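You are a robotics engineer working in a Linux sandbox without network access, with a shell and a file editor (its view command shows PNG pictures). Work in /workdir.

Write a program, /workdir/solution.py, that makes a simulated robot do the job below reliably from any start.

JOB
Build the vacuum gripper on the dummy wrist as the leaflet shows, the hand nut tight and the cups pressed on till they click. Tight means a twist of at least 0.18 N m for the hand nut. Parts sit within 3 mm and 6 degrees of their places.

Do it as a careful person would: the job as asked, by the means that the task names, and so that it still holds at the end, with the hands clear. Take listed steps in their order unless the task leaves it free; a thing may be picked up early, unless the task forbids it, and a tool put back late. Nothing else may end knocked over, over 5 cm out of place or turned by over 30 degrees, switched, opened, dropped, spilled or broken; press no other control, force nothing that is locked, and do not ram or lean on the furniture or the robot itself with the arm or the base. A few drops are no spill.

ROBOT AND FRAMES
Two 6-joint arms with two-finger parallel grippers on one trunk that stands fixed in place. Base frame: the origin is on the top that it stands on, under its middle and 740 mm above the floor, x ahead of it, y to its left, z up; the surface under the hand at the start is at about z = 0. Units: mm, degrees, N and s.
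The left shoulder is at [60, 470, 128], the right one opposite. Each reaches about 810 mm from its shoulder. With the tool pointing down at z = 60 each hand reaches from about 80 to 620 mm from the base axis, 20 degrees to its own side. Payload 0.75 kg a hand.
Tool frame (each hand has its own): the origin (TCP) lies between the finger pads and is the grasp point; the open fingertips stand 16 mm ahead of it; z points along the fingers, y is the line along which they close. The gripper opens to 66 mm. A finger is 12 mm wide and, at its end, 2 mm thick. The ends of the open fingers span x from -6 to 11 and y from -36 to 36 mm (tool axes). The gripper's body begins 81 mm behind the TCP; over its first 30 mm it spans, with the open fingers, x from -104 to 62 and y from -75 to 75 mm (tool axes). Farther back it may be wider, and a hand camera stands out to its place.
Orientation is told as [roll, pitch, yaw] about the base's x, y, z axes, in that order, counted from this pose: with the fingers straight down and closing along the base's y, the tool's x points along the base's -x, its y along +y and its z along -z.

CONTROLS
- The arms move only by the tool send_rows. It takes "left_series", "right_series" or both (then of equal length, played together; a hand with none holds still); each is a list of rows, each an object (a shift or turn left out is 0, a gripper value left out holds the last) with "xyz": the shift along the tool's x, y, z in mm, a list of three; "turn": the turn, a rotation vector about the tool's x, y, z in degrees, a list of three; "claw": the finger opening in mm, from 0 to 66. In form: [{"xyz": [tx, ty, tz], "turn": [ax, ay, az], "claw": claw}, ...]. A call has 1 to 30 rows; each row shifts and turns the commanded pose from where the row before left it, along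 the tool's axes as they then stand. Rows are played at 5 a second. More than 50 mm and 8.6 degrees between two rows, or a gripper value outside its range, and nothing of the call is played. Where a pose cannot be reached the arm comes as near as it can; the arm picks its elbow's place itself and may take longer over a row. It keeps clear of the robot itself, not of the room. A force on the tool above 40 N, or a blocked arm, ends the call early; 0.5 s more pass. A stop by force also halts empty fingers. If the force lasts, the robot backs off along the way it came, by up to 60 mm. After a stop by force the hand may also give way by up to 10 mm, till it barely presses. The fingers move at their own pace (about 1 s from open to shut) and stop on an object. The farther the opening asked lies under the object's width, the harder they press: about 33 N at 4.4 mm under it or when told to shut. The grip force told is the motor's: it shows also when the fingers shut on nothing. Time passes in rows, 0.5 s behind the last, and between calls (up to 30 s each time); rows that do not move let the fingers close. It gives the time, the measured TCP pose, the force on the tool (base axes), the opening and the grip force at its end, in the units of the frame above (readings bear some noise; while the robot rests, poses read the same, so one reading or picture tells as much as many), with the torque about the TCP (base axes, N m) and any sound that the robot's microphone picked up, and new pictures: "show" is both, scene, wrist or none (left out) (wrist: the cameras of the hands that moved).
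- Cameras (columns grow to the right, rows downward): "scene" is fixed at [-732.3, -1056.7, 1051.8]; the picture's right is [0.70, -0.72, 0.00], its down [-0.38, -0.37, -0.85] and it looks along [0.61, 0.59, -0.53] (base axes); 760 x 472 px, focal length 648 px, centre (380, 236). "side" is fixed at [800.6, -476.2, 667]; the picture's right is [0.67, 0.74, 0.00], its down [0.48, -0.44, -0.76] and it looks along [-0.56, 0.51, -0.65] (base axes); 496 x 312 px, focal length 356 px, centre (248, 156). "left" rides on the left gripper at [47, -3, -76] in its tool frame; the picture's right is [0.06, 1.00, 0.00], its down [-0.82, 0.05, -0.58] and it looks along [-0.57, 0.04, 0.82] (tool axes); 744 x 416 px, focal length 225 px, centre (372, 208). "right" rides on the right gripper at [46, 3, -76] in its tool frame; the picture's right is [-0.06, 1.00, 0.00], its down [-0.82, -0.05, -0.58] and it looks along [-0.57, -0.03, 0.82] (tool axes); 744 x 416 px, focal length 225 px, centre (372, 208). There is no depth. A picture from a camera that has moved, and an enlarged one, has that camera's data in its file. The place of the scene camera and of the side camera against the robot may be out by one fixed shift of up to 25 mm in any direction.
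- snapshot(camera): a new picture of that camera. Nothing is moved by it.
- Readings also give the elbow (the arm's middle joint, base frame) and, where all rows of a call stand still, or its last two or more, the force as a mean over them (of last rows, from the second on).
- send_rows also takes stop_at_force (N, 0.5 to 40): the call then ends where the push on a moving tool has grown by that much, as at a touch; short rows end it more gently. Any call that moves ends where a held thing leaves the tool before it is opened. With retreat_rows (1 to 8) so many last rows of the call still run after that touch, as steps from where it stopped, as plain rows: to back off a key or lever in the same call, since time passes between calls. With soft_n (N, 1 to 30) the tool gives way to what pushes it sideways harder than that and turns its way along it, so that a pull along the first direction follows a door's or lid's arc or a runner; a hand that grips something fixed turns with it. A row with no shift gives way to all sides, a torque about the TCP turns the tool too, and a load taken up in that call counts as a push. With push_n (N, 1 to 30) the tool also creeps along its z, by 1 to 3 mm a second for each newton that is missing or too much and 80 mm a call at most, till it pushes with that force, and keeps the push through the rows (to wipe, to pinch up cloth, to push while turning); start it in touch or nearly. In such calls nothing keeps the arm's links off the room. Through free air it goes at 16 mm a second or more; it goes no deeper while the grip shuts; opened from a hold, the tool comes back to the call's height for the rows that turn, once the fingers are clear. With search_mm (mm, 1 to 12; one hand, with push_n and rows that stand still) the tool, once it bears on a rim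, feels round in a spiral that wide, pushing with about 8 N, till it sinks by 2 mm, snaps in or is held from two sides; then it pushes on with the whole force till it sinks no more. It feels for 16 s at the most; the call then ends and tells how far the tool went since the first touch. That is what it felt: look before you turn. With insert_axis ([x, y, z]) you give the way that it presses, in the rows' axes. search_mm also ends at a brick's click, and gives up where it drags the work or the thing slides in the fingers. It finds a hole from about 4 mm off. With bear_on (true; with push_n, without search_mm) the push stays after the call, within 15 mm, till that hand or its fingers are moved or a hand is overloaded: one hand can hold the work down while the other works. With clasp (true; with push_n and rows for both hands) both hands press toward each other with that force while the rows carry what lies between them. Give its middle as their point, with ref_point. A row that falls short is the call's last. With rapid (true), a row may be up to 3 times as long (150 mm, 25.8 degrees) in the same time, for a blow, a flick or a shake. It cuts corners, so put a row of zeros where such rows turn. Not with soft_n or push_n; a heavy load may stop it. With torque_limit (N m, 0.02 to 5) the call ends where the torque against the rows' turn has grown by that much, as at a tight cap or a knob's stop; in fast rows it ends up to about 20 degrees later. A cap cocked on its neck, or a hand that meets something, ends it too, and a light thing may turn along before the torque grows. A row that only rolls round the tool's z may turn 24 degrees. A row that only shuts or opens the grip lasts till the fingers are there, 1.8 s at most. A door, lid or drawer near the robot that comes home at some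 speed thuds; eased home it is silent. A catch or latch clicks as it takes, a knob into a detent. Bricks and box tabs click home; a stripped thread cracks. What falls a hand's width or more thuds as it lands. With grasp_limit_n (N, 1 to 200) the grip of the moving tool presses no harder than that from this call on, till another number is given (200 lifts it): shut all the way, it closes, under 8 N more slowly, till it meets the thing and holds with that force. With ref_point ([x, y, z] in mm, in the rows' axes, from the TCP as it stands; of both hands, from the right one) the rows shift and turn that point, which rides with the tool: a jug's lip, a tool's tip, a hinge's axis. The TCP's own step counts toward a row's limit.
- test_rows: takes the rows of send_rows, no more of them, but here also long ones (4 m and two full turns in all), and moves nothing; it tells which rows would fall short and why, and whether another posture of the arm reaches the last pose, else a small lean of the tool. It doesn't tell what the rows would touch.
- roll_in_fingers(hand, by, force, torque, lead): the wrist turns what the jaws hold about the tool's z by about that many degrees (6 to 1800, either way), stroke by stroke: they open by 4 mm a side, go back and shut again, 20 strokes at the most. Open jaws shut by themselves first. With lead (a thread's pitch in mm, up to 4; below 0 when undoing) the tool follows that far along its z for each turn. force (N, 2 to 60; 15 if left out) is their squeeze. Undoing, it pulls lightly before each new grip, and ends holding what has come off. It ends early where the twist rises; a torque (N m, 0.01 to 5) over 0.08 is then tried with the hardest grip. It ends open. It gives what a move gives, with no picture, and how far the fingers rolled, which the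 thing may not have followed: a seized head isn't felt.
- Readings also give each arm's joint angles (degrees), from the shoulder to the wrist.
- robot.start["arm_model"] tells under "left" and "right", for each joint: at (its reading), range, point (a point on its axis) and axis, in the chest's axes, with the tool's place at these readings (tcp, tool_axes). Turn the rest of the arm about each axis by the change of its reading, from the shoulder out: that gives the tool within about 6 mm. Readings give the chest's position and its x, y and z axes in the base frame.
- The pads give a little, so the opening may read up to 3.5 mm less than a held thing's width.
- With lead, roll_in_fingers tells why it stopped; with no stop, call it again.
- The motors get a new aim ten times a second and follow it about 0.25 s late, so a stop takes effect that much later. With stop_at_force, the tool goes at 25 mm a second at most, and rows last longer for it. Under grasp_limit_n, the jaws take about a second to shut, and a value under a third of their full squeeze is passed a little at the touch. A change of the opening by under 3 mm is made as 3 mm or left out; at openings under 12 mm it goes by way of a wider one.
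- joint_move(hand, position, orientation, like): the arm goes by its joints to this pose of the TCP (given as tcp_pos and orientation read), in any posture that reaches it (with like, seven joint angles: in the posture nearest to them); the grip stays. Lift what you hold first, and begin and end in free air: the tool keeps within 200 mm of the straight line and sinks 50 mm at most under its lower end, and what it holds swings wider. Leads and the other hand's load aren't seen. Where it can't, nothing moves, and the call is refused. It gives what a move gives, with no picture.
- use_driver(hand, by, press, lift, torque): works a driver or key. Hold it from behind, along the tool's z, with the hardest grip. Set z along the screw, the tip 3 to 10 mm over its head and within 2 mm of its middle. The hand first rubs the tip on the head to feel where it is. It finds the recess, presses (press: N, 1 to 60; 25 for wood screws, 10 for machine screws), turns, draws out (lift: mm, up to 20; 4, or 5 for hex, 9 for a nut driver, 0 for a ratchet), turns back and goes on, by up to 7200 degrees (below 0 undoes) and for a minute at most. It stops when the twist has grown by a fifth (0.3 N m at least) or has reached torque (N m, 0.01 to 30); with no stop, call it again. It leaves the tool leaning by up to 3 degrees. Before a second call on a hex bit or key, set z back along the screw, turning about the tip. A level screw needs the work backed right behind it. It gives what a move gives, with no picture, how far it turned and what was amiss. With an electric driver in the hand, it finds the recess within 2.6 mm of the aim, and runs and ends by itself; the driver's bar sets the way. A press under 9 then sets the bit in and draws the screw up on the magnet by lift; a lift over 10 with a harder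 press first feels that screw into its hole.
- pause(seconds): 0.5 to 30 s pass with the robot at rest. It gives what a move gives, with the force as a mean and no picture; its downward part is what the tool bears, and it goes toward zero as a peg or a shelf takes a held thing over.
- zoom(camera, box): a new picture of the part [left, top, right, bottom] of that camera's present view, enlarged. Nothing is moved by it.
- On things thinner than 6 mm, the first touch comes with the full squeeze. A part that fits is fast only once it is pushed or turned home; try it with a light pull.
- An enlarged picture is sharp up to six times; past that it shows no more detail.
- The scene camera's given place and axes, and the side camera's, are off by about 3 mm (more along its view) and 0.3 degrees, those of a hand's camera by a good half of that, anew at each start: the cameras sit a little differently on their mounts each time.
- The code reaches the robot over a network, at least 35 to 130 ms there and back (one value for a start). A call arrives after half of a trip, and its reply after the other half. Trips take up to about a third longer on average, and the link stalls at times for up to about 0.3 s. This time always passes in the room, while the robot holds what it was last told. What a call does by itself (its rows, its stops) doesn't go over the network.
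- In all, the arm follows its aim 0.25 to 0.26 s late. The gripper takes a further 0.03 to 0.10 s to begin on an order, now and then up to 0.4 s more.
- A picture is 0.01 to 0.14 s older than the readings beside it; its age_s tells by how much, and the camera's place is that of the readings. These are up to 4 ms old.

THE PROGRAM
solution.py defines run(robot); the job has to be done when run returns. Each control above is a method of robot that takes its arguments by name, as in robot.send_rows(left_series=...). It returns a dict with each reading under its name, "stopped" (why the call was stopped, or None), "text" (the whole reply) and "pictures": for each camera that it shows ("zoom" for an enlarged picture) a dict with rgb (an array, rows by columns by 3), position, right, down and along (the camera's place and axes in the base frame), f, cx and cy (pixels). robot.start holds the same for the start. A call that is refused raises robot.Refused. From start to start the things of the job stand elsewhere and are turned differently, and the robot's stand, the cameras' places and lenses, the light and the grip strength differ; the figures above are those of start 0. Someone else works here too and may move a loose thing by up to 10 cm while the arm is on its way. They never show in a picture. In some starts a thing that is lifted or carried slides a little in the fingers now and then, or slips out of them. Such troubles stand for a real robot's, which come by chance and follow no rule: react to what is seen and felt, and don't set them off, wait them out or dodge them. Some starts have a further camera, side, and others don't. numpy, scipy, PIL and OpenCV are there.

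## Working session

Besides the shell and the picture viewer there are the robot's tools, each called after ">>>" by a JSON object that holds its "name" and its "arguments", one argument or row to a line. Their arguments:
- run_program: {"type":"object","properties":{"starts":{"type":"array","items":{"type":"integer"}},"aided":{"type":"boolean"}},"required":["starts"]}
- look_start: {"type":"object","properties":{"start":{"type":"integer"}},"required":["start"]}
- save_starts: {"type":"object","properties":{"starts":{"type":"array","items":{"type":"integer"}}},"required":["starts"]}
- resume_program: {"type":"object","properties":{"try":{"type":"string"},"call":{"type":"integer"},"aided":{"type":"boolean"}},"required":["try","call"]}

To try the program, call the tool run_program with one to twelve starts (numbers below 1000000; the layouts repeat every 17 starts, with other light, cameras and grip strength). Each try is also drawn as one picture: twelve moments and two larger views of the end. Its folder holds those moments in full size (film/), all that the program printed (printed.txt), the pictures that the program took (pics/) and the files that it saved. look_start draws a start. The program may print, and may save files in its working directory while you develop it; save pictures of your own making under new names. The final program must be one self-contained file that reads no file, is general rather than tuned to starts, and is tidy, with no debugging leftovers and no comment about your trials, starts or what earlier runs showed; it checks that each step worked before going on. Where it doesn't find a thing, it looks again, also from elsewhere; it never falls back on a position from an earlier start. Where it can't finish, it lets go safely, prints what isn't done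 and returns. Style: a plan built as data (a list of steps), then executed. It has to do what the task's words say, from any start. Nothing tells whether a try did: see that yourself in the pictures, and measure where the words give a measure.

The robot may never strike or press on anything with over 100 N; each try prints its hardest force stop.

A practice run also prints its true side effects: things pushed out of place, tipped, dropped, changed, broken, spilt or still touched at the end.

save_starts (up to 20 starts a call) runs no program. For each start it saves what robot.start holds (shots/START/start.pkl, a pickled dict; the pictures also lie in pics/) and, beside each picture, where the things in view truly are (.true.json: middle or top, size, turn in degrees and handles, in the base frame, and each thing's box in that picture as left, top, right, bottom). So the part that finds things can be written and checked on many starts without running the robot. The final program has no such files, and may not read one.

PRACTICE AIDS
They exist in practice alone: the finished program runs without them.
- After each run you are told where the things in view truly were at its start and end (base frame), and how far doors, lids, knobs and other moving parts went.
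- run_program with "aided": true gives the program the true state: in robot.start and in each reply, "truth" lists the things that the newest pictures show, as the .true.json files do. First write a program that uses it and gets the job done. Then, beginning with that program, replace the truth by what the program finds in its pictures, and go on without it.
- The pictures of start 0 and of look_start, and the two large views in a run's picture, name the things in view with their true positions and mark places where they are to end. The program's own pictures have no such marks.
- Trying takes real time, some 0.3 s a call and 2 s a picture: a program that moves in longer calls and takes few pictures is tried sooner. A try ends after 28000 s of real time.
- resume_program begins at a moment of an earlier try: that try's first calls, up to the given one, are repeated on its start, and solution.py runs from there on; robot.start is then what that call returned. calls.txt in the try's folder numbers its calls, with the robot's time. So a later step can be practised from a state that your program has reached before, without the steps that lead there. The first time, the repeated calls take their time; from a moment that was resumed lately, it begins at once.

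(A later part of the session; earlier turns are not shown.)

```bash
cd /workdir; cat dev/p4_arm.py
```

```text
# ---------------------------------------------------------------- where the hands truly are

class Reckoning:
    """A Kalman filter for what the readings miss, with the dummy wrist as its landmark.

    For each arm: lasting joint offsets, offsets that go with the posture, and the camera's shift on its mount.
    """

    LASTING = (1.5, 1.5, 1.5, 4.0, 3.0, 3.0)
    PASSING = (0.15, 0.25, 0.25, 0.3, 0.3, 0.2)
    FIRST = {"left": 0, "right": 15}

    def __init__(self):
        self.x = np.zeros(33)
        self.P = np.diag(np.square(2 * (self.LASTING + self.PASSING + (1.2, 1.2, 1.2)) + (100.0, 100.0, 30.0)))
        self.last = {}

    def offsets(self, side, x=None):
        own = (self.x if x is None else x)[self.FIRST[side]:]
        return own[:6] + own[6:12]

    def mount_shift(self, side, x=None):
        return shift(*(self.x if x is None else x)[self.FIRST[side] + 12:][:3])

    def camera(self, arm, q, x=None):
        return forward(arm.side, q + self.offsets(arm.side, x)) @ self.mount_shift(arm.side, x) @ arm.mount

    def wrist(self, x=None):
        return standing(*(self.x if x is None else x)[30:])

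    def observe(self, arm, view, shape, fit, level=None):
        """Learn from the fitted wrist, or from a part that stands upright at that level; False if it cannot be."""
        passing = np.arange(6, 12) + self.FIRST[arm.side]
        travel = np.linalg.norm((view.q - self.last.get(arm.side, view.q)) * (1, 1, 1, 1, 1, 0.3))
        fade, noise = np.ones(33), np.zeros(33)
        fade[passing] = math.exp(-0.01 - travel / 80)
        noise[passing] = (1 - fade[passing] ** 2) * np.square(self.PASSING)
        noise[30:] = 0.01
        start, P = self.x * fade, self.P * np.outer(fade, fade) + np.diag(noise)

        middle = shift(z=shape.middle)
        seen = inv(view.T) @ fit.X @ middle
        upright = standing(fit.X[0, 3], fit.X[1, 3], yaw_of(fit.X), level or 0.0)
        rows = np.arange(6) if level is None else np.arange(2, 5)

        def misfit(x):
            expected = self.wrist(x) if level is None else upright
            return twist(inv(expected @ middle) @ self.camera(arm, view.q, x) @ seen)[rows]

        sight = np.r_[0.003 * inv(seen)[:3, 3], 0, 0, 0]
        R = (3 * fit.covariance + np.outer(sight, sight) + np.diag([0.01] * 3 + [0.01] * 3))[np.ix_(rows, rows)]
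        x = start
        for _ in range(3):
            H = slopes(misfit, x)
            surprise = H @ (x - start) - misfit(x)
            spread = np.linalg.inv(H @ P @ H.T + R)
            x = start + P @ H.T @ spread @ surprise
        self.chi = surprise @ spread @ surprise
        if self.chi > 100:
            return False
        self.x, self.P, self.last[arm.side] = x, P - P @ H.T @ spread @ H @ P, view.q
        view.T = self.camera(arm, view.q)
        fit.X = view.T @ seen @ inv(middle)
        return True


# ---------------------------------------------------------------- moving an arm

STIFFNESS = np.array([0.75, 4.6, 4.0, 0.18, 0.65, 0.18])  # of the joints, N m per degree


class Trouble(Exception):
    """A step did not go as planned."""


def raised(side, T, height):
    """The pose lifted by that height, the fingers leaning outward as far as the arm's reach asks for; or None."""
    axis = unit(np.cross(T[:3, 3] - SHOULDER[side], UP))
    for lean in range(0, 46, 3):
        lifted = pose(rotation(axis * lean) @ T[:3, :3], T[:3, 3] + height * UP)
        q = inverse(side, lifted)
        if q is not None and q[2] > JOINT_RANGE[2, 0] + 4 and q[4] < JOINT_RANGE[4, 1]:
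            return lifted
    return None


class Arm:
    """One arm: keeps track of its command and makes up for the friction of its joints."""

    def __init__(self, robot, side, reckoning):
        self.robot, self.side, self.reckoning = robot, side, reckoning
        # how far a reading stays off the command while its joint turns forward, and backward
        self.lag = np.array([[-0.17, 0.3, 0.1, -0.15, 0.0, -0.1], [0.15, 1.6, 0.75, 0.15, 0.15, 0.2]])
        self.held, self.in_hand, self.heard = None, None, ""
        self.take(robot.start)
        self.aim = self.at_rest()
        view = View(robot.start["pictures"][side])
        self.mount = inv(forward(side, self.q)) @ view.T
        self.focal, self.centre, self.size = view.f, view.centre, np.array([view.w, view.h], float)

    def take(self, reply):
        self.reply, side = reply, self.side
        rot = Rotation.from_euler("xyz", reply[side + "_orientation"], degrees=True).as_matrix()
        self.q = inverse(side, pose(rot @ TOOL_DOWN, reply[side + "_tcp_pos"]))
        self.gap = reply[side + "_finger_gap"]
        self.squeezing = reply[side + "_finger_force"] > 5
        self.force = np.array(reply[side + "_contact_force"])
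        self.heard += "".join(line for line in reply.get("text", "").splitlines() if line.startswith("heard"))
        return reply

    @property
    def T(self):
        return forward(self.side, self.q + self.reckoning.offsets(self.side))

    @property
    def lens_pose(self):
        """The camera in the tool frame."""
        return self.reckoning.mount_shift(self.side) @ self.mount

    def hand(self):
        """The fingers as something that hides things from the camera."""
        return hand_shape(round(self.gap)), self.T

    def reading_for(self, T):
        q = None if T is None else inverse(self.side, T)
        if q is None:
            raise Trouble("a pose is out of reach")
        return q - self.reckoning.offsets(self.side)

    def lags(self, q):
        """The forward and backward lag in this posture: the shoulder's grows with the reach."""
        reach = np.linalg.norm((links(self.side, q)[1] - SHOULDER[self.side])[:2])
        return self.lag + np.outer((0.003, 0.0045), np.eye(6)[1]) * (reach - 400)

    def at_rest(self):
        """The command under which the arm stays where it is."""
        return self.q - self.lags(self.q).mean(0)

    def rows(self, aims, pace):
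        rows, q = [], self.aim
        for aim in aims:
            n = max(1, math.ceil(np.abs(aim - q).max() / (7.0 * pace)))
            while True:
                poses = [forward(self.side, q + (aim - q) * k / n) for k in range(n + 1)]
                steps = [twist(inv(a) @ b) for a, b in zip(poses, poses[1:])]
                if all(np.linalg.norm(s[:3]) < 45 * pace and np.linalg.norm(s[3:]) < 8.2 * pace for s in steps):
                    break
                n += 1
            rows += [{"xyz": s[:3].tolist(), "turn": s[3:].tolist()} for s in steps]
            q = aim
        return rows

    def send(self, rows, **options):
        return self.take(self.robot.send_rows(**{self.side + "_series": rows}, **options))

    def command(self, aims, pace=1.0, **options):
        """Play these joint commands one after the other."""
        rows = self.rows(aims, pace)
        self.aim = aims[-1]
        for k in range(0, len(rows), 30):
            if self.send(rows[k:k + 30], **options)["stopped"]:
                why = self.reply["stopped"]
                self.rest()
                raise Trouble("the move was stopped: %s" % why)

    def follow(self, readings, pace=1.0, free=True, **options):
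        """Take the joints through these readings, leading each by its friction."""
        aims, q, lag, way = [], self.q, self.q - self.aim, np.zeros(6)
        for goal in readings:
            moving = np.abs(goal - q) > 0.02
            way = np.where(moving, np.sign(goal - q), way)
            forward_lag, backward_lag = self.lags(goal)
            ahead = np.where(way > 0, forward_lag, np.where(way < 0, backward_lag, lag))
            if np.abs(ahead - lag).max() > 0.3:
                aims.append(q - (0.8 * ahead + 0.2 * lag))
            q, lag = np.where(moving, goal, q), ahead
            aims.append(q - lag)
        before = self.q
        self.command(aims, pace, **options)
        if free:
            for j in np.flatnonzero((self.q - before) * way > 0.04):
                miss = np.clip(self.q[j] - q[j], -0.6, 0.6)
                self.lag[:, j] += miss * np.where((way[j] > 0, way[j] < 0), 0.6, 0.2)

    def line(self, goal, step=12.0, start=None):
        """Readings along the straight line to a pose."""
        start = self.T if start is None else start
        distance, angle = apart(start, goal)
        n = max(1, math.ceil(max(distance, 5 * angle) / step))
        return [self.reading_for(blend(start, goal, k / n)) for k in range(1, n + 1)]

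    def slide(self, goal, step=12.0, **options):
        self.follow(self.line(goal, step), **options)

    def over(self, goal):
        return self.T[2, 3] - goal[2, 3]

    def sink(self, goal, heights, free=True):
        """Come down to each of these heights over a pose; the shoulder, which sticks most, never turns back."""
        for height in heights:
            there = shift(z=min(height, self.over(goal) - 1.0)) @ goal
            readings = np.array(self.line(there, 5.0))
            way = np.sign(readings[-1, 1] - self.reading_for(shift(z=1) @ there)[1])
            readings[:, 1] = self.q[1] + way * np.maximum(way * (readings[:, 1] - self.q[1]), 0.03)
            self.follow(readings, free=free)

    def lower(self, goal, careful=0.0):
        """Step down to a pose till something bears the load; the steps are short above the height careful."""
        short = 0
        while short < 2 and self.over(goal) > -3:
            before = self.over(goal)
            step = 8.0 if short or 12 < before < careful else 4.0
            self.sink(goal, [before - step], free=False)
            short = short + 1 if before - self.over(goal) < 1.5 else 0

    def bear(self, T, frame, force):
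        """Stay at a pose and press straight down at frame: each joint is led by as much as it will give way."""
        q = self.reading_for(T)
        levers = np.degrees(slopes(lambda q: (forward(self.side, q) @ frame)[2:3, 3], q)[0]) / 1000
        give = -levers * force / STIFFNESS
        forward_lag, backward_lag = self.lags(q)
        aim = q + give - (backward_lag + (forward_lag - backward_lag) * np.clip(0.5 + 2 * give, 0, 1))
        self.command([aim, aim, aim], 0.12)

    def ease(self):
        self.command([self.at_rest()], 0.3)

    def settle(self, goal, frame, within, tries=3):
        """Nudge wrist and waist till frame, which rides on the tool, is over where goal puts it."""
        def miss(q):
            tool = forward(self.side, q + self.reckoning.offsets(self.side))
            there, here = goal @ frame, tool @ frame
            return np.r_[(here - there)[:2, 3], rotvec(here[:3, :3] @ there[:3, :3].T)] / within

        for _ in range(tries):
            off = miss(self.q)
            if np.abs(off).max() < 1:
                return
            J = slopes(miss, self.q)
            for joints in ([3, 4, 5], [0, 3, 4, 5]):
                change = np.zeros(6)
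                change[joints] = np.linalg.lstsq(J[:, joints], -off, rcond=None)[0]
                if np.abs(off + J @ change).max() < 0.7:
                    break
            self.follow([self.q + change / 2, self.q + change])

    def rise(self, height):
        """Straight up, out of whatever the hand or its load is touching."""
        clear = shift(z=min(height, 12)) @ self.T
        top = raised(self.side, self.T, height)
        self.follow(self.line(clear, 4.0) + (self.line(top, 8.0, clear) if top is not None else []), free=False)

    def press(self, force, rows, **options):
        """A call in which the tool presses straight down; afterwards it rests where it has got to."""
        self.send(rows, push_n=force, insert_axis=(self.T[:3, :3].T @ -UP).tolist(), **options)
        self.rest()

    def rest(self):
        """Give the arm a known command under which it stays where it is."""
        self.aim = self.at_rest()
        T = forward(self.side, self.aim)
        angles = Rotation.from_matrix(T[:3, :3] @ TOOL_DOWN).as_euler("xyz", degrees=True)
        self.take(self.robot.joint_move(hand=self.side, position=T[:3, 3].tolist(), orientation=angles.tolist(),
                                        like=list(self.reply[self.side + "_joint angles"])))

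    def roll(self, to, step=24.0, **options):
        """Turn the last joint to that angle; whether it was stopped on the way."""
        by = to - self.aim[5]
        n = max(1, math.ceil(abs(by) / step))
        self.aim = np.r_[self.aim[:5], to]
        stopped = self.send([{"turn": [0, 0, by / n]}] * n, **options)["stopped"]
        if stopped:
            self.rest()
        return bool(stopped)

    def twisting(self):
        """The torque with which the hand turns clockwise, as seen from behind it."""
        return -float(np.dot(self.reply[self.side + "_ft_torque"], self.T[:3, 2]))

    def claw(self, gap):
        self.send([{"claw": float(gap)}])

    def look(self, points=None, margin=8.0):
        """A picture, enlarged on these points (base frame) if any are given."""
        low, high = np.zeros(2), self.size
        if points is not None:
            near = apply(inv(self.T @ self.lens_pose), points)
            near = near[near[:, 2] > 20]
            if len(near):
                pixels = self.centre + self.focal * near[:, :2] / near[:, 2:]
                rim = margin * self.focal / np.median(near[:, 2])
                low, high = np.clip(pixels.min(0) - rim, 0, self.size), np.clip(pixels.max(0) + rim, 0, self.size)
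        size = self.size * max(((high - low) / self.size).max(), 1 / 6)
        if size[0] > 0.85 * self.size[0]:
            picture = self.robot.snapshot(camera=self.side)["pictures"][self.side]
        else:
            corner = np.clip((low + high - size) / 2, 0, self.size - size)
            picture = self.robot.zoom(camera=self.side, box=[*corner.tolist(), *(corner + size).tolist()])
            picture = picture["pictures"]["zoom"]
        view = View(picture)
        view.q = self.q = inverse(self.side, view.T @ inv(self.mount))
        view.T = self.reckoning.camera(self, view.q)
        return view
```

```bash
cd /workdir; cat dev/p7_job.py
```

```text
# ---------------------------------------------------------------- the job

ORDER = ([(ADAPTER, 0.0), (MANIFOLD, 0.0)] + [(STEM, x) for x in SOCKETS] + [(STRIP, 0.0), (NUT, 0.0)]
         + [(CUP, x) for x in SOCKETS])
LEANS = (0, 10, 20, 28, 36)
ROLL_END = 155.0
TIGHT = 0.3

Move = collections.namedtuple("Move", "thing arm pick place cost room")


def still(rows):
    return [{}] * rows


def wound_back(side, T):
    """The pose with the last joint turned back for a whole stroke."""
    return T @ turn(z=-ROLL_END - inverse(side, T)[5])


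def plumb(T):
    return pose(swing(T[:3, 2], -UP) @ T[:3, :3], T[:3, 3])


def cheapest(moves):
    return min(filter(None, moves), key=lambda move: move.cost, default=None)


class Job(Bench):

    # ------------------------------------------------------------ choosing a grip

    def best_hold(self, arm, kind, X, grip, cloud, rise):
        """The cheapest hand pose for a part at X that can go straight up by rise: cost, room, pose."""
        options = []
        for spin in range(0, 360, 15 if kind.round and not lies(X) else 180):
            T = X @ turn(z=spin) @ grip
            low, high = posture(arm.side, T), posture(arm.side, shift(z=rise) @ T)
            if low is not None and high is not None and tilt_of(T) > 115:
                stretch = max(42 - min(low[2], high[2]), 0) + max(20 - min(low[4], high[4]), 0)
                options.append((0.15 * stretch + 0.03 * abs(low[3]) + 0.006 * abs(low[5]), T))
        best = (math.inf, -math.inf, None)
        cloud = cloud[np.abs(cloud - X[:3, 3] - 100 * UP).max(1) < 300]
        for cost, T in sorted(options, key=lambda option: option[0]):
            if cost > best[0]:
                break
            room = math.inf
            for P in climb(arm.side, T, 24.0):
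                room = min(room, clearance(P, kind.opening, cloud))
                if room < 1:
                    break
            cost += 0.06 * max(14 - room, 0) ** 2
            if room >= 1 and cost < best[0]:
                best = cost, room, T
        return best

    def plan_move(self, thing, X, rise=20.0, mounted=None, leans=LEANS):
        """The cheapest arm and grip that take a thing from where it is to X, or None."""
        kind, best = thing.kind, None
        cloud = self.obstacles(thing, mounted)
        above = apply(inv(thing.X), cloud[cloud[:, 2] > thing.cloud[:, 2].max()])
        if thing.upright and kind.shape.distance(above * (1, 1, 0.05)) < 1:
            return None
        tilts = tilt_of(thing.X), tilt_of(X)
        if max(tilts) > 30:
            leans = [np.mean(tilts) + more for more in (0, -5, 5, -10, 10)]
        for lean, sign, arm in itertools.product(leans, (1, -1), self.arms):
            slants = [abs(tilt - lean) for tilt in tilts]
            depth, cost = min(kind.deepest(thing.X, slants[0]), kind.deepest(X, slants[1])), 0.025 * sum(slants)
            if depth < 0.5 or lean == 0 > sign or best and cost > best.cost:
                continue
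            grip = kind.grip(sign * lean, depth)
            taking, room, pick = self.best_hold(arm, kind, thing.X, grip, cloud, 20)
            if pick is None or best and cost + taking > best.cost:
                continue
            putting, _, place = self.best_hold(arm, kind, X, grip, cloud, rise)
            if place is not None and not (best and cost + taking + putting > best.cost):
                best = Move(thing, arm, pick, place, cost + taking + putting, room)
        return best

    def plan_mount(self, thing, x, mounted=None, leaning=False):
        """A round part is fitted with plumb fingers if at all possible: a leaning wrist gives way under a push."""
        kind = thing.kind
        if not thing.upright:
            return None
        leans = LEANS if not kind.round or leaning and kind is not NUT else (0,)
        move = self.plan_move(thing, self.seat(kind, x), kind.lift + 16, mounted, leans)
        return move._replace(place=wound_back(move.arm.side, move.place)) if move and kind is NUT else move

    def choose(self, kind, x):
        """The best loose part for this place; looks for one, or stands one up within reach, if need be."""
        for _ in range(5):
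            loose = [thing for thing in self.things if thing.kind is kind]
            move = cheapest(self.plan_mount(thing, x) for thing in loose)
            if not loose:
                self.survey((kind,))
            elif move or not any(self.move_aside(thing, x) for thing in loose):
                move = move or cheapest(self.plan_mount(thing, x, leaning=True) for thing in loose)
                if move:
                    return move
                self.make_room(loose[0])
        raise Trouble("no %s was found within reach" % kind.name)

    # ------------------------------------------------------------ taking a part and putting it down

    def take(self, move):
        arm, thing, kind = move.arm, move.thing, move.thing.kind
        in_hand = inv(move.pick) @ thing.X
        self.use(arm)
        arm.claw(kind.opening)
        self.travel(arm, raised(arm.side, move.pick, thing.cloud[:, 2].max() - move.pick[2, 3] + FINGERTIP + 22))
        was = thing.middle
        there = self.recheck(arm, thing)
        if not there or np.linalg.norm(thing.middle - was) > 6 + move.room / 2:
            if not there:
                self.things.remove(thing)
                self.look_round(arm, kind, was)
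            raise Trouble("the %s is no longer where it was" % kind.name)
        grip = thing.X @ inv(in_hand)
        over = raised(arm.side, grip, arm.T[2, 3] - grip[2, 3] - 8)
        arm.follow(arm.line(over) + arm.line(shift(z=10) @ grip, 8.0, over))
        arm.sink(grip, (4, 0))
        arm.settle(grip, in_hand @ shift(z=kind.grip_z), (1.5, 1.5, 1.2, 1.2, 2.0), 2)
        arm.held, arm.in_hand = thing, inv(arm.T) @ thing.X
        self.things.remove(thing)
        arm.claw(0)
        if not self.grips(arm):
            raise Trouble("the %s was not gripped" % kind.name)
        arm.rise(15)

    def grips(self, arm):
        kind = arm.held.kind
        return (0.45 if kind is CUP else 0.7) * kind.width - 2 < arm.gap < kind.width + 2

    def tool_for(self, arm, X, like):
        """The tool pose that brings the held part to X, spun about the part's axis to be near the pose like."""
        spin = yaw_of(inv(X) @ like @ arm.in_hand)
        return X @ turn(z=spin if arm.held.kind.round else 180 * round(spin / 180)) @ inv(arm.in_hand)

    def let_go(self, arm, rise):
        arm.claw(arm.held.kind.opening)
        arm.held = None
        arm.rise(rise)

    def set_down(self, arm, X, place):
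        """Stand the held part on the table at X."""
        thing = arm.held
        self.travel(arm, raised(arm.side, place, 30))
        self.sight_held(arm)
        goal = self.tool_for(arm, X, place)
        arm.sink(goal, (12, 5))
        arm.settle(goal, arm.in_hand, (4, 4, 1, 1, 3), 2)
        arm.lower(goal)
        arm.ease()
        thing.X = shift(*(arm.T @ arm.in_hand - X)[:2, 3]) @ X
        self.things.append(thing)
        self.let_go(arm, thing.cloud[:, 2].max() + 15)
        if not self.recheck(arm, thing):
            self.things.remove(thing)
            self.look_round(arm, thing.kind, thing.middle)

    def bare_spots(self, thing):
        """Places on the table with room for this thing, the handiest first."""
        cloud = self.obstacles(thing, ORDER)
        spots = np.array(list(itertools.product(range(120, 421, 20), range(-360, 361, 20))), float)
        room = cKDTree(cloud[cloud[:, 2] < 150, :2]).query(spots)[0] - thing.kind.size[0] / 2
        cost = (np.linalg.norm(spots - thing.X[:2, 3], axis=1) + 8 * np.maximum(60 - room, 0)
                + np.linalg.norm(spots - self.reckoning.wrist()[:2, 3], axis=1))
        return [spots[k] for k in np.argsort(cost) if room[k] > min(25, room.max() - 5)]

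    def move_aside(self, thing, x):
        """Move a part to a bare spot, and upright or one step nearer to that, so that it can go on to its place."""
        kind, spots = thing.kind, self.bare_spots(thing)
        goals = [standing(*spot, yaw_of(thing.X)) for spot in spots[:120:3] if tilt_of(thing.X) < 150]
        if not thing.upright:
            goals = goals[::3] + [standing(*spot, yaw) @ kind.rests[1] for spot in spots[:90:9] for yaw in range(0, 360, 45)]
        for X in goals:
            move = self.plan_move(thing, X)
            if move is None:
                continue
            was, thing.X = thing.X, X
            if thing.upright:
                onward = self.plan_mount(thing, x, ORDER[:ORDER.index((kind, x))])
            else:
                onward = self.plan_move(thing, standing(*thing.middle[:2]))
            thing.X = was
            if onward and onward.room > (10 if kind.round and not lies(X) else 2):
                self.take(move)
                self.set_down(move.arm, X, move.place)
                return True
        return False

    def next_place(self, thing):
        """The nearest of the free places for this kind of part."""
        free = [x for kind, x in ORDER if kind is thing.kind and (kind, x) not in self.mounted]
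        return min(free, key=lambda x: np.linalg.norm(self.seat(thing.kind, x)[:3, 3] - thing.middle))

    def make_room(self, thing):
        """Move a small neighbour away from a part that the hand cannot get at."""
        def gap(other):
            return thing.kind.shape.distance(apply(inv(thing.X), other.cloud))

        near = sorted((t for t in self.things if t.kind.round and t is not thing and gap(t) < 45), key=gap)
        if not any(self.move_aside(t, self.next_place(t)) for t in near):
            self.things = []
            self.survey()
            raise Trouble("the %s cannot be reached" % thing.kind.name)

    def clear_site(self):
        """Move away the small parts that the build would come to overhang or crowd."""
        def in_the_way(thing):
            along, across, _ = np.abs(apply(inv(self.reckoning.wrist()), thing.cloud)).min(0)
            return thing.kind.round and along < 125 and across < 32

        for _ in range(8):
            if not any(self.move_aside(t, self.next_place(t)) for t in self.things[:] if in_the_way(t)):
                return

    # ------------------------------------------------------------ fitting a part

    def height(self, arm, goal):
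        """How far the held part is above its seat."""
        return (arm.T @ arm.in_hand)[2, 3] - (goal @ arm.in_hand)[2, 3]

    def astray(self, arm, goal):
        """How far the held part is beside its seat."""
        return np.linalg.norm(((arm.T - goal) @ arm.in_hand)[:2, 3])

    def line_up(self, move, x):
        """Bring the part just over its first touch, by sight; the tool's pose with the part seated."""
        arm, kind = move.arm, move.thing.kind
        view_from = shift(z=kind.lift + 18) @ self.tool_for(arm, self.seat(kind, x), move.place)
        if not kind.round:
            aside = self.reckoning.wrist()[:3, 1] * (kind.width / 2 + 38)
            view_from = shift(*aside * -np.sign(aside[0])) @ view_from
        self.travel(arm, raised(arm.side, view_from, 0))
        if not self.sight_held(arm) or tilt_of(move.place @ arm.in_hand) > (8 if kind is NUT else 12):
            raise Trouble("the %s has shifted in the fingers" % kind.name)
        shape, X = self.build()
        X = self.sight_build(arm, arm.look(apply(X, shape.cloud[np.abs(shape.cloud[:, 0] - x) < 60]), 8))
        if X is None:
            X = self.reckoning.wrist()
        entry = apply(X, (x, 0, kind.seat + kind.lift))
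        goal = self.tool_for(arm, standing(*entry[:2], yaw_of(X), entry[2] - kind.lift), move.place)
        arm.slide(shift(z=kind.lift + 18) @ goal)
        arm.sink(goal, kind.lift + np.array([12, 7, 4]))
        arm.settle(goal, arm.in_hand, (0.8, 0.8, 1.0, 1.0, 0.7))
        return goal

    def slip_on(self, arm, goal, play):
        """Lower the part lightly, and feel for the hole where it stops; whether it came within play of its seat."""
        kind = arm.held.kind
        arm.lower(goal, kind.lift - 5)
        if self.height(arm, goal) > play:
            arm.press(9, still(3), search_mm=3)
        if not kind.round and play < self.height(arm, goal) < kind.lift - 6:
            up = arm.T[:3, :3].T @ UP
            arm.press(7, [{"turn": (up * a).tolist()} for a in [0.5] * 6 + [-0.5] * 12 + [0.5] * 6 + [0] * 6])
        return self.height(arm, goal) < play and self.astray(arm, goal) < 4.5

    def click_on(self, arm, goal):
        """Push the held cup harder and harder till it clicks or the fingers slide; whether it is on its stem."""
        if not self.slip_on(arm, goal, 3.5):
            return False
        on_stem = (arm.T @ arm.in_hand - goal @ arm.in_hand)[:2, 3]
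        for force in (12, 18, 23, 28):
            if not arm.heard and self.height(arm, goal) > -6 and self.astray(arm, goal) < 6:
                arm.bear(shift(*on_stem, self.height(arm, goal)) @ goal, arm.in_hand, force)
        arm.ease()
        return bool(arm.heard) or self.sight_held(arm) and self.astray(arm, goal) < 4 and tilt_of(arm.T @ arm.in_hand) < 8

    def press_cup(self, arm, X):
        """Press with the fingertips on a cup that sits on its stem, till it clicks."""
        tip = shift(CUP.pad, 0, FINGERTIP)
        goal = pose(plumb(arm.T)[:3, :3], apply(X, (0, 0, CUP.size[2]))) @ inv(tip)
        arm.claw(14)
        self.travel(arm, shift(z=18) @ goal)
        arm.sink(goal, (10, 4))
        arm.settle(goal, tip, (1, 1, 1, 1, 5))
        arm.lower(goal)
        for force in (16, 22, 27, 32):
            if not arm.heard and arm.over(goal) > -8:
                arm.bear(shift(z=arm.over(goal)) @ goal, tip, force)
        arm.ease()
        arm.rise(30)
        arm.claw(CUP.opening)

    def start_nut(self, arm, goal, feel):
        """Set the nut on the stud and give it a first turn; whether it then holds against a light pull."""
        arm.lower(goal)
        if feel:
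            arm.press(4, still(3), search_mm=2)
            arm.sink(arm.T, (-5,), free=False)
        arm.roll(ROLL_END)
        before = self.height(arm, goal)
        arm.slide(shift(z=7) @ arm.T, 2.0, free=False)
        return self.height(arm, goal) - before < 4

    def mount(self, kind, x):
        """Take a part, fit it at its place, let go and see that it sits."""
        move = self.choose(kind, x)
        arm = move.arm
        self.take(move)
        for attempt in range(6):
            goal = self.line_up(move, x)
            arm.heard = ""
            if kind is NUT:
                on = self.start_nut(arm, goal, attempt % 2)
            else:
                on = self.click_on(arm, goal) if kind is CUP else self.slip_on(arm, goal, 2.5)
            arm.ease()
            if on:
                break
            arm.rise(kind.lift + 20 - self.height(arm, goal))
        else:
            raise Trouble("the %s does not go on" % kind.name)
        self.let_go(arm, kind.size[2] + 20)
        X = self.sight_seated(arm, kind, x)
        if X is not None and kind is CUP and not arm.heard:
            self.press_cup(arm, X)
            X = self.sight_seated(arm, kind, x)
        if X is None:
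            self.look_round(arm, kind, self.seat(kind, x)[:3, 3])
            raise Trouble("the %s is not at its place" % kind.name)
        off = (X - self.seat(kind, x)) @ (0, 0, kind.shape.middle, 1)
        sits = math.hypot(*off[:2]) < 4.5 and off[2] < (10 if kind is NUT else 3.5) and tilt_of(X) < 6
        if not sits or kind is CUP and not arm.heard:
            self.things.append(Thing(kind, X))
            raise Trouble("the %s does not sit right" % kind.name)
        self.mounted.append((kind, x))

    def turn_nut(self, arm, at):
        """Run the nut down stroke by stroke, then turn on in small steps till it is tight."""
        snug = False
        for _ in range(16):
            arm.roll(-ROLL_END)
            for _ in range(2):
                if np.linalg.norm(arm.T[:3, 3] - at) > 2.2:
                    arm.slide(pose(plumb(arm.T)[:3, :3], at), 3.0)
            arm.claw(0)
            if abs(arm.gap - NUT.width) > 5:
                raise Trouble("the hand nut is not between the fingers")
            if snug or arm.roll(ROLL_END, 16.0, torque_limit=0.12):
                twists = [0.0]
                while len(twists) < 30 and arm.aim[5] < ROLL_END + 10:
                    arm.roll(arm.aim[5] + 3)
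                    twists.append(arm.twisting())
                    if min(twists[-2:]) > TIGHT:
                        return
            snug = arm.twisting() > 0.12
            arm.claw(NUT.opening)
        raise Trouble("the hand nut does not get tight")

    def tighten(self):
        """Screw the started nut down till it is tight, and see that it then sits on the strip."""
        if (NUT, 0) not in self.mounted:
            self.mount(NUT, 0.0)
        cloud, grip = self.obstacles(mounted=ORDER[:ORDER.index((NUT, 0))]), NUT.grip(0, 3.0)
        holds = [(self.best_hold(arm, NUT, self.seat(NUT, 0), grip, cloud, 25), arm) for arm in self.arms]
        (_, _, T), arm = min(holds, key=lambda hold: hold[0][0])
        self.use(arm)
        arm.claw(NUT.opening)
        self.travel(arm, raised(arm.side, wound_back(arm.side, T), 36))
        X = self.sight_seated(arm, NUT, 0)
        if X is None:
            self.mounted.remove((NUT, 0))
            raise Trouble("the hand nut is not on the stud")
        T = wound_back(arm.side, pose(T[:3, :3], (*X[:2, 3], T[2, 3])))
        self.travel(arm, shift(z=22) @ T)
        arm.sink(T, (10, 4, 0))
        self.turn_nut(arm, T[:3, 3])
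        arm.ease()
        arm.claw(NUT.opening)
        arm.rise(38)
        shape, X = self.build()
        self.sight_build(arm, arm.look(apply(X, shape.cloud[np.abs(shape.cloud[:, 0]) < 60]), 8))
        X = self.sight_seated(arm, NUT, 0)
        if X is None or X[2, 3] > NUT.seat + 2.5:
            raise Trouble("the hand nut is not down on the strip")

    # ------------------------------------------------------------ after trouble

    def put_away(self, arm):
        """Put the held part on a bare spot: upright or, failing that, as it hangs in the fingers."""
        thing, kind = arm.held, arm.held.kind
        self.sight_held(arm)
        hanging = pose(TOOL_DOWN) @ arm.in_hand
        lowest = min(apply(hanging, kind.shape.cloud)[:, 2].min(), -FINGERTIP - 2)
        cloud, spots = self.obstacles(), self.bare_spots(thing)[:200:4]
        for rest, spot in itertools.product((np.eye(4), shift(z=-lowest) @ hanging), spots):
            for yaw in (yaw_of(thing.X),) if kind.size[0] > 150 else (0, 45, 90, 135):
                X = standing(*spot, yaw) @ rest
                place = self.best_hold(arm, kind, X, inv(arm.in_hand), cloud, 30)[2]
                if place is not None:
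                    return self.set_down(arm, X, place)
        raise Trouble("there is no room to put the %s down" % kind.name)

    def recover(self):
        """Get the working hand empty and clear."""
        arm = self.busy
        if arm is None:
            return
        arm.rest()
        thing, at = arm.held, arm.T[:3, 3]
        up = max(CARRY_HEIGHT - 30 - at[2], 5)
        if thing is None:
            if arm.squeezing:
                arm.claw(min(arm.gap + 14, 66))
        elif self.grips(arm):
            arm.rise(up)
            self.put_away(arm)
        else:
            self.let_go(arm, up)
            self.look_round(arm, thing.kind, at)

    def clear_hands(self):
        for arm in sorted(self.arms, key=lambda a: a is not self.busy):
            self.park(arm)


Step = collections.namedtuple("Step", "name action arguments")

def fitting(kind, x=0.0):
    return Step("fit the %s" % kind.name + (" at %+.0f mm" % x if x else ""), Job.mount, (kind, x))


PLAN = [Step("find the dummy wrist", Job.calibrate, ()),
        Step("find the leaflet", Job.find_leaflet, ()),
        Step("find the parts", Job.survey, ()),
        Step("clear the site", Job.clear_site, ()),
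        fitting(ADAPTER),
        fitting(MANIFOLD),
        *[fitting(STEM, x) for x in SOCKETS],
        fitting(STRIP),
        fitting(NUT),
        Step("tighten the hand nut", Job.tighten, ()),
        *[fitting(CUP, x) for x in SOCKETS],
        Step("clear the hands", Job.clear_hands, ())]


def carry_out(job, step, tries=6):
    """Do a step, starting it afresh after trouble; whether it got done."""
    troubled = False
    for _ in range(tries):
        try:
            if troubled:
                job.recover()
            step.action(job, *step.arguments)
            return True
        except (Trouble, job.robot.Refused) as trouble:
            print("%s: %s" % (step.name, trouble))
            troubled = True
    return False


def run(robot):
    job = Job(robot)
    for number, step in enumerate(PLAN):
        if not carry_out(job, step):
            carry_out(job, Step("let go", Job.recover, ()), 2)
            carry_out(job, PLAN[-1], 2)
            print("Not done:", "; ".join(left.name for left in PLAN[number:-1]))
            return
    print("The vacuum gripper is built.")
```

>>> {"name": "run_program", "arguments": {
  "starts": [218,204,209,210]
}}

```text
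start 218: the program ran to its end; ended at 472 s after 335 calls; force stops 4, the hardest at 50 N; side effects: none; picture: runs/029_start218/film.png
truly, at the start (base frame, mm): wrist adapter middle [287.0, -211.0, 8.0], turned -141.0 degrees; vacuum manifold middle [285.0, 127.0, 11.0], turned 111.0 degrees; cup stem middle [339.0, -47.0, 26.0], turned 110.0 degrees; cup stem middle [335.0, -326.0, 26.0], turned 32.0 degrees; cup stem middle [130.0, -363.0, 26.0], turned -156.0 degrees; cup stem middle [182.0, -278.0, 26.0], turned -89.0 degrees; clamp strip middle [136.0, 206.0, 18.0], turned -100.0 degrees; hand nut middle [13.0, -207.0, 9.0], turned -162.0 degrees; suction cup middle [187.0, 11.0, 12.0], turned -108.0 degrees; suction cup middle [285.0, -57.0, 12.0], turned -73.0 degrees; suction cup middle [91.0, -190.0, 12.0], turned -104.0 degrees; suction cup middle [83.0, -131.0, 12.0], turned -118.0 degrees; leaflet middle [518.0, -188.0, 133.0], turned -103.0 degrees; stem holder middle [255.0, -355.0, 9.0], turned -90.0 degrees; strip rest middle [136.0, 206.0, 7.0], turned -100.0 degrees
truly, at the end (base frame, mm): wrist adapter middle [205.0, -120.0, 50.0], turned -89.0 degrees; vacuum manifold middle [205.0, -120.0, 69.0], turned 91.0 degrees; cup stem middle [203.0, -33.0, 94.0], turned 137.0 degrees; cup stem middle [206.0, -166.0, 94.0], turned 48.0 degrees; cup stem middle [134.0, -319.0, 7.0], turned 132.0 degrees; cup stem middle [204.0, -73.0, 94.0], turned -72.0 degrees; clamp strip middle [136.0, 206.0, 18.0], turned -100.0 degrees; hand nut middle [13.0, -207.0, 9.0], turned -162.0 degrees; suction cup middle [205.0, 59.0, 12.0], turned -109.0 degrees; suction cup middle [285.0, -57.0, 12.0], turned -73.0 degrees; suction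 cup middle [91.0, -190.0, 12.0], turned -104.0 degrees; suction cup middle [83.0, -131.0, 12.0], turned -118.0 degrees; stem holder middle [255.0, -355.0, 9.0], turned -90.0 degrees; strip rest middle [136.0, 206.0, 7.0], turned -100.0 degrees; leaflet middle [518.0, -188.0, 133.0], turned -103.0 degrees
[247] fit the stem at -87 mm: the stem was not gripped
[286] fit the stem at -87 mm: the move was stopped: stopped in row 4 (right hand): the force on the tool passed its limit at 48 N (the readings are from after the stop); the commanded pose is now the measured one
[294] fit the stem at -87 mm: the move was stopped: stopped in row 4 (right hand): the held thing left the tool; the commanded pose is now the measured one
[306] fit the stem at -87 mm: the move was stopped: stopped in row 2 (right hand): the force on the tool passed its limit at 50 N (the readings are from after the stop); the commanded pose is now the measured one
[314] fit the stem at -87 mm: the stem was not gripped
[327] fit the stem at -87 mm: the stem was not gripped
[335] Not done: fit the stem at -87 mm; fit the clamp strip; fit the hand nut; tighten the hand nut; fit the cup at +87 mm; fit the cup at +47 mm; fit the cup at -47 mm; fit the cup at -87 mm

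start 204: the program ran to its end; ended at 1043 s after 682 calls; force stops 0; side effects: none; picture: runs/029_start204/film.png
truly, at the start (base frame, mm): wrist adapter middle [412.0, 288.0, 8.0], turned 140.0 degrees; vacuum manifold middle [181.0, 36.0, 11.0], turned -58.0 degrees; cup stem middle [300.0, 116.0, 26.0], turned 91.0 degrees; cup stem middle [419.0, -260.0, 26.0], turned 11.0 degrees; cup stem middle [460.0, 18.0, 26.0], turned 150.0 degrees; cup stem middle [419.0, -360.0, 26.0], turned 84.0 degrees; clamp strip middle [328.0, 343.0, 18.0], turned -94.0 degrees; hand nut middle [201.0, 388.0, 9.0], turned -151.0 degrees; suction cup middle [430.0, 71.0, 12.0], turned 102.0 degrees; suction cup middle [140.0, -189.0, 12.0], turned -1.0 degrees; suction cup middle [362.0, -39.0, 12.0], turned -64.0 degrees; suction cup middle [433.0, -138.0, 12.0], turned -120.0 degrees; strip rest middle [328.0, 343.0, 7.0], turned -94.0 degrees; stem holder middle [355.0, -205.0, 9.0], turned -90.0 degrees; leaflet middle [600.0, 106.0, 133.0], turned -92.0 degrees
truly, at the end (base frame, mm): wrist adapter middle [305.0, 30.0, 50.0], turned -90.0 degrees; vacuum manifold middle [305.0, 30.0, 69.0], turned -90.0 degrees; cup stem middle [306.0, 118.0, 93.0], turned 89.0 degrees; cup stem middle [305.0, 77.0, 93.0], turned 75.0 degrees; cup stem middle [304.0, -57.0, 93.0], turned 104.0 degrees; cup stem middle [305.0, -17.0, 93.0], turned 134.0 degrees; clamp strip middle [304.0, 30.0, 88.0], turned -91.0 degrees; hand nut middle [305.0, 30.0, 101.0], turned -57.0 degrees; suction cup middle [306.0, 118.0, 122.0], turned 86.0 degrees; suction cup middle [306.0, 77.0, 122.0], turned -176.0 degrees; suction cup middle [304.0, -57.0, 122.0],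 turned -48.0 degrees; suction cup middle [305.0, -17.0, 122.0], turned -105.0 degrees; strip rest middle [328.0, 343.0, 7.0], turned -94.0 degrees; stem holder middle [355.0, -205.0, 9.0], turned -90.0 degrees
[91] fit the adapter: the adapter is no longer where it was
[480] fit the cup at +47 mm: the cup has shifted in the fingers
[508] fit the cup at +47 mm: the cup has shifted in the fingers
[534] fit the cup at +47 mm: the cup has shifted in the fingers
[562] fit the cup at +47 mm: the cup has shifted in the fingers
[682] The vacuum gripper is built.

start 209: the program ran to its end; ended at 706 s after 473 calls; force stops 0; side effects: none; picture: runs/029_start209/film.png
truly, at the start (base frame, mm): wrist adapter middle [281.0, 91.0, 8.0], turned -130.0 degrees; vacuum manifold middle [415.0, 215.0, 11.0], turned -173.0 degrees; cup stem middle [364.0, -239.0, 26.0], turned 131.0 degrees; cup stem middle [373.0, -173.0, 26.0], turned -24.0 degrees; cup stem middle [217.0, -397.0, 26.0], turned -146.0 degrees; cup stem middle [242.0, -236.0, 26.0], turned -59.0 degrees; clamp strip middle [215.0, 268.0, 18.0], turned -78.0 degrees; hand nut middle [278.0, -177.0, 9.0], turned 131.0 degrees; suction cup middle [378.0, 1.0, 12.0], turned -52.0 degrees; suction cup middle [396.0, -374.0, 12.0], turned -140.0 degrees; suction cup middle [85.0, -214.0, 12.0], turned 32.0 degrees; suction cup middle [384.0, -113.0, 12.0], turned 74.0 degrees; stem holder middle [305.0, -305.0, 9.0], turned -90.0 degrees; leaflet middle [564.0, -157.0, 133.0], turned -86.0 degrees; strip rest middle [215.0, 268.0, 7.0], turned -78.0 degrees
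truly, at the end (base frame, mm): wrist adapter middle [255.0, -70.0, 50.0], turned -90.0 degrees; vacuum manifold middle [255.0, -70.0, 69.0], turned 90.0 degrees; cup stem middle [255.0, -117.0, 93.0], turned 164.0 degrees; cup stem middle [255.0, 17.0, 93.0], turned 14.0 degrees; cup stem middle [255.0, -157.0, 93.0], turned -115.0 degrees; cup stem middle [255.0, -23.0, 93.0], turned -45.0 degrees; clamp strip middle [255.0, -71.0, 88.0], turned -90.0 degrees; hand nut middle [255.0, -70.0, 101.0], turned -100.0 degrees; suction cup middle [255.0, -157.0, 122.0], turned -22.0 degrees; suction cup middle [255.0, -117.0, 122.0], turned -80.0 degrees; suction cup middle [255.0, -23.0, 122.0], turned 33.0 degrees; suction cup middle [255.0, 17.0, 122.0], turned 108.0 degrees; stem holder middle [305.0, -305.0, 9.0], turned -90.0 degrees; strip rest middle [215.0, 268.0, 7.0], turned -78.0 degrees; leaflet middle [564.0, -157.0, 133.0], turned -86.0 degrees
[473] The vacuum gripper is built.

start 210: the program ran to its end; ended at 459 s after 336 calls; force stops 0; side effects: none; picture: runs/029_start210/film.png
truly, at the start (base frame, mm): wrist adapter middle [393.0, -172.0, 8.0], turned -69.0 degrees; vacuum manifold middle [322.0, 44.0, 11.0], turned -74.0 degrees; cup stem middle [95.0, -229.0, 26.0], turned 163.0 degrees; cup stem middle [155.0, -176.0, 26.0], turned -22.0 degrees; cup stem middle [229.0, -483.0, 26.0], turned 57.0 degrees; cup stem middle [226.0, -411.0, 26.0], turned 157.0 degrees; clamp strip middle [203.0, 238.0, 18.0], turned -80.0 degrees; hand nut middle [94.0, 210.0, 9.0], turned 48.0 degrees; suction cup middle [391.0, -292.0, 12.0], turned 90.0 degrees; suction cup middle [228.0, -363.0, 12.0], turned -5.0 degrees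; suction cup middle [113.0, -107.0, 12.0], turned -12.0 degrees; suction cup middle [221.0, -226.0, 12.0], turned 144.0 degrees; stem holder middle [305.0, -355.0, 9.0], turned -90.0 degrees; leaflet middle [572.0, -163.0, 133.0], turned -96.0 degrees; strip rest middle [203.0, 238.0, 7.0], turned -80.0 degrees
truly, at the end (base frame, mm): wrist adapter middle [255.0, -120.0, 50.0], turned -91.0 degrees; vacuum manifold middle [255.0, -120.0, 69.0], turned -91.0 degrees; cup stem middle [95.0, -229.0, 26.0], turned 163.0 degrees; cup stem middle [256.0, -34.0, 94.0], turned -46.0 degrees; cup stem middle [229.0, -483.0, 26.0], turned 57.0 degrees; cup stem middle [256.0, -74.0, 94.0], turned -165.0 degrees; clamp strip middle [203.0, 238.0, 18.0], turned -80.0 degrees; hand nut middle [94.0, 210.0, 9.0], turned 48.0 degrees; suction cup middle [391.0, -292.0, 12.0], turned 90.0 degrees; suction cup middle [228.0, -363.0, 12.0], turned -5.0 degrees; suction cup middle [113.0, -107.0, 12.0], turned -12.0 degrees; suction cup middle [177.0, -262.0, 12.0], turned 159.0 degrees; stem holder middle [305.0, -355.0, 9.0], turned -90.0 degrees; strip rest middle [203.0, 238.0, 7.0], turned -80.0 degrees; leaflet middle [572.0, -163.0, 133.0], turned -96.0 degrees
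[206] fit the stem at +47 mm: the stem does not sit right
[233] fit the stem at +47 mm: the stem does not sit right
[258] fit the stem at +47 mm: the stem does not sit right
[283] fit the stem at +47 mm: the stem does not sit right
[308] fit the stem at +47 mm: the stem does not sit right
[333] fit the stem at +47 mm: the stem does not sit right
[336] Not done: fit the stem at +47 mm; fit the stem at -47 mm; fit the stem at -87 mm; fit the clamp strip; fit the hand nut; tighten the hand nut; fit the cup at +87 mm; fit the cup at +47 mm; fit the cup at -47 mm; fit the cup at -87 mm
```

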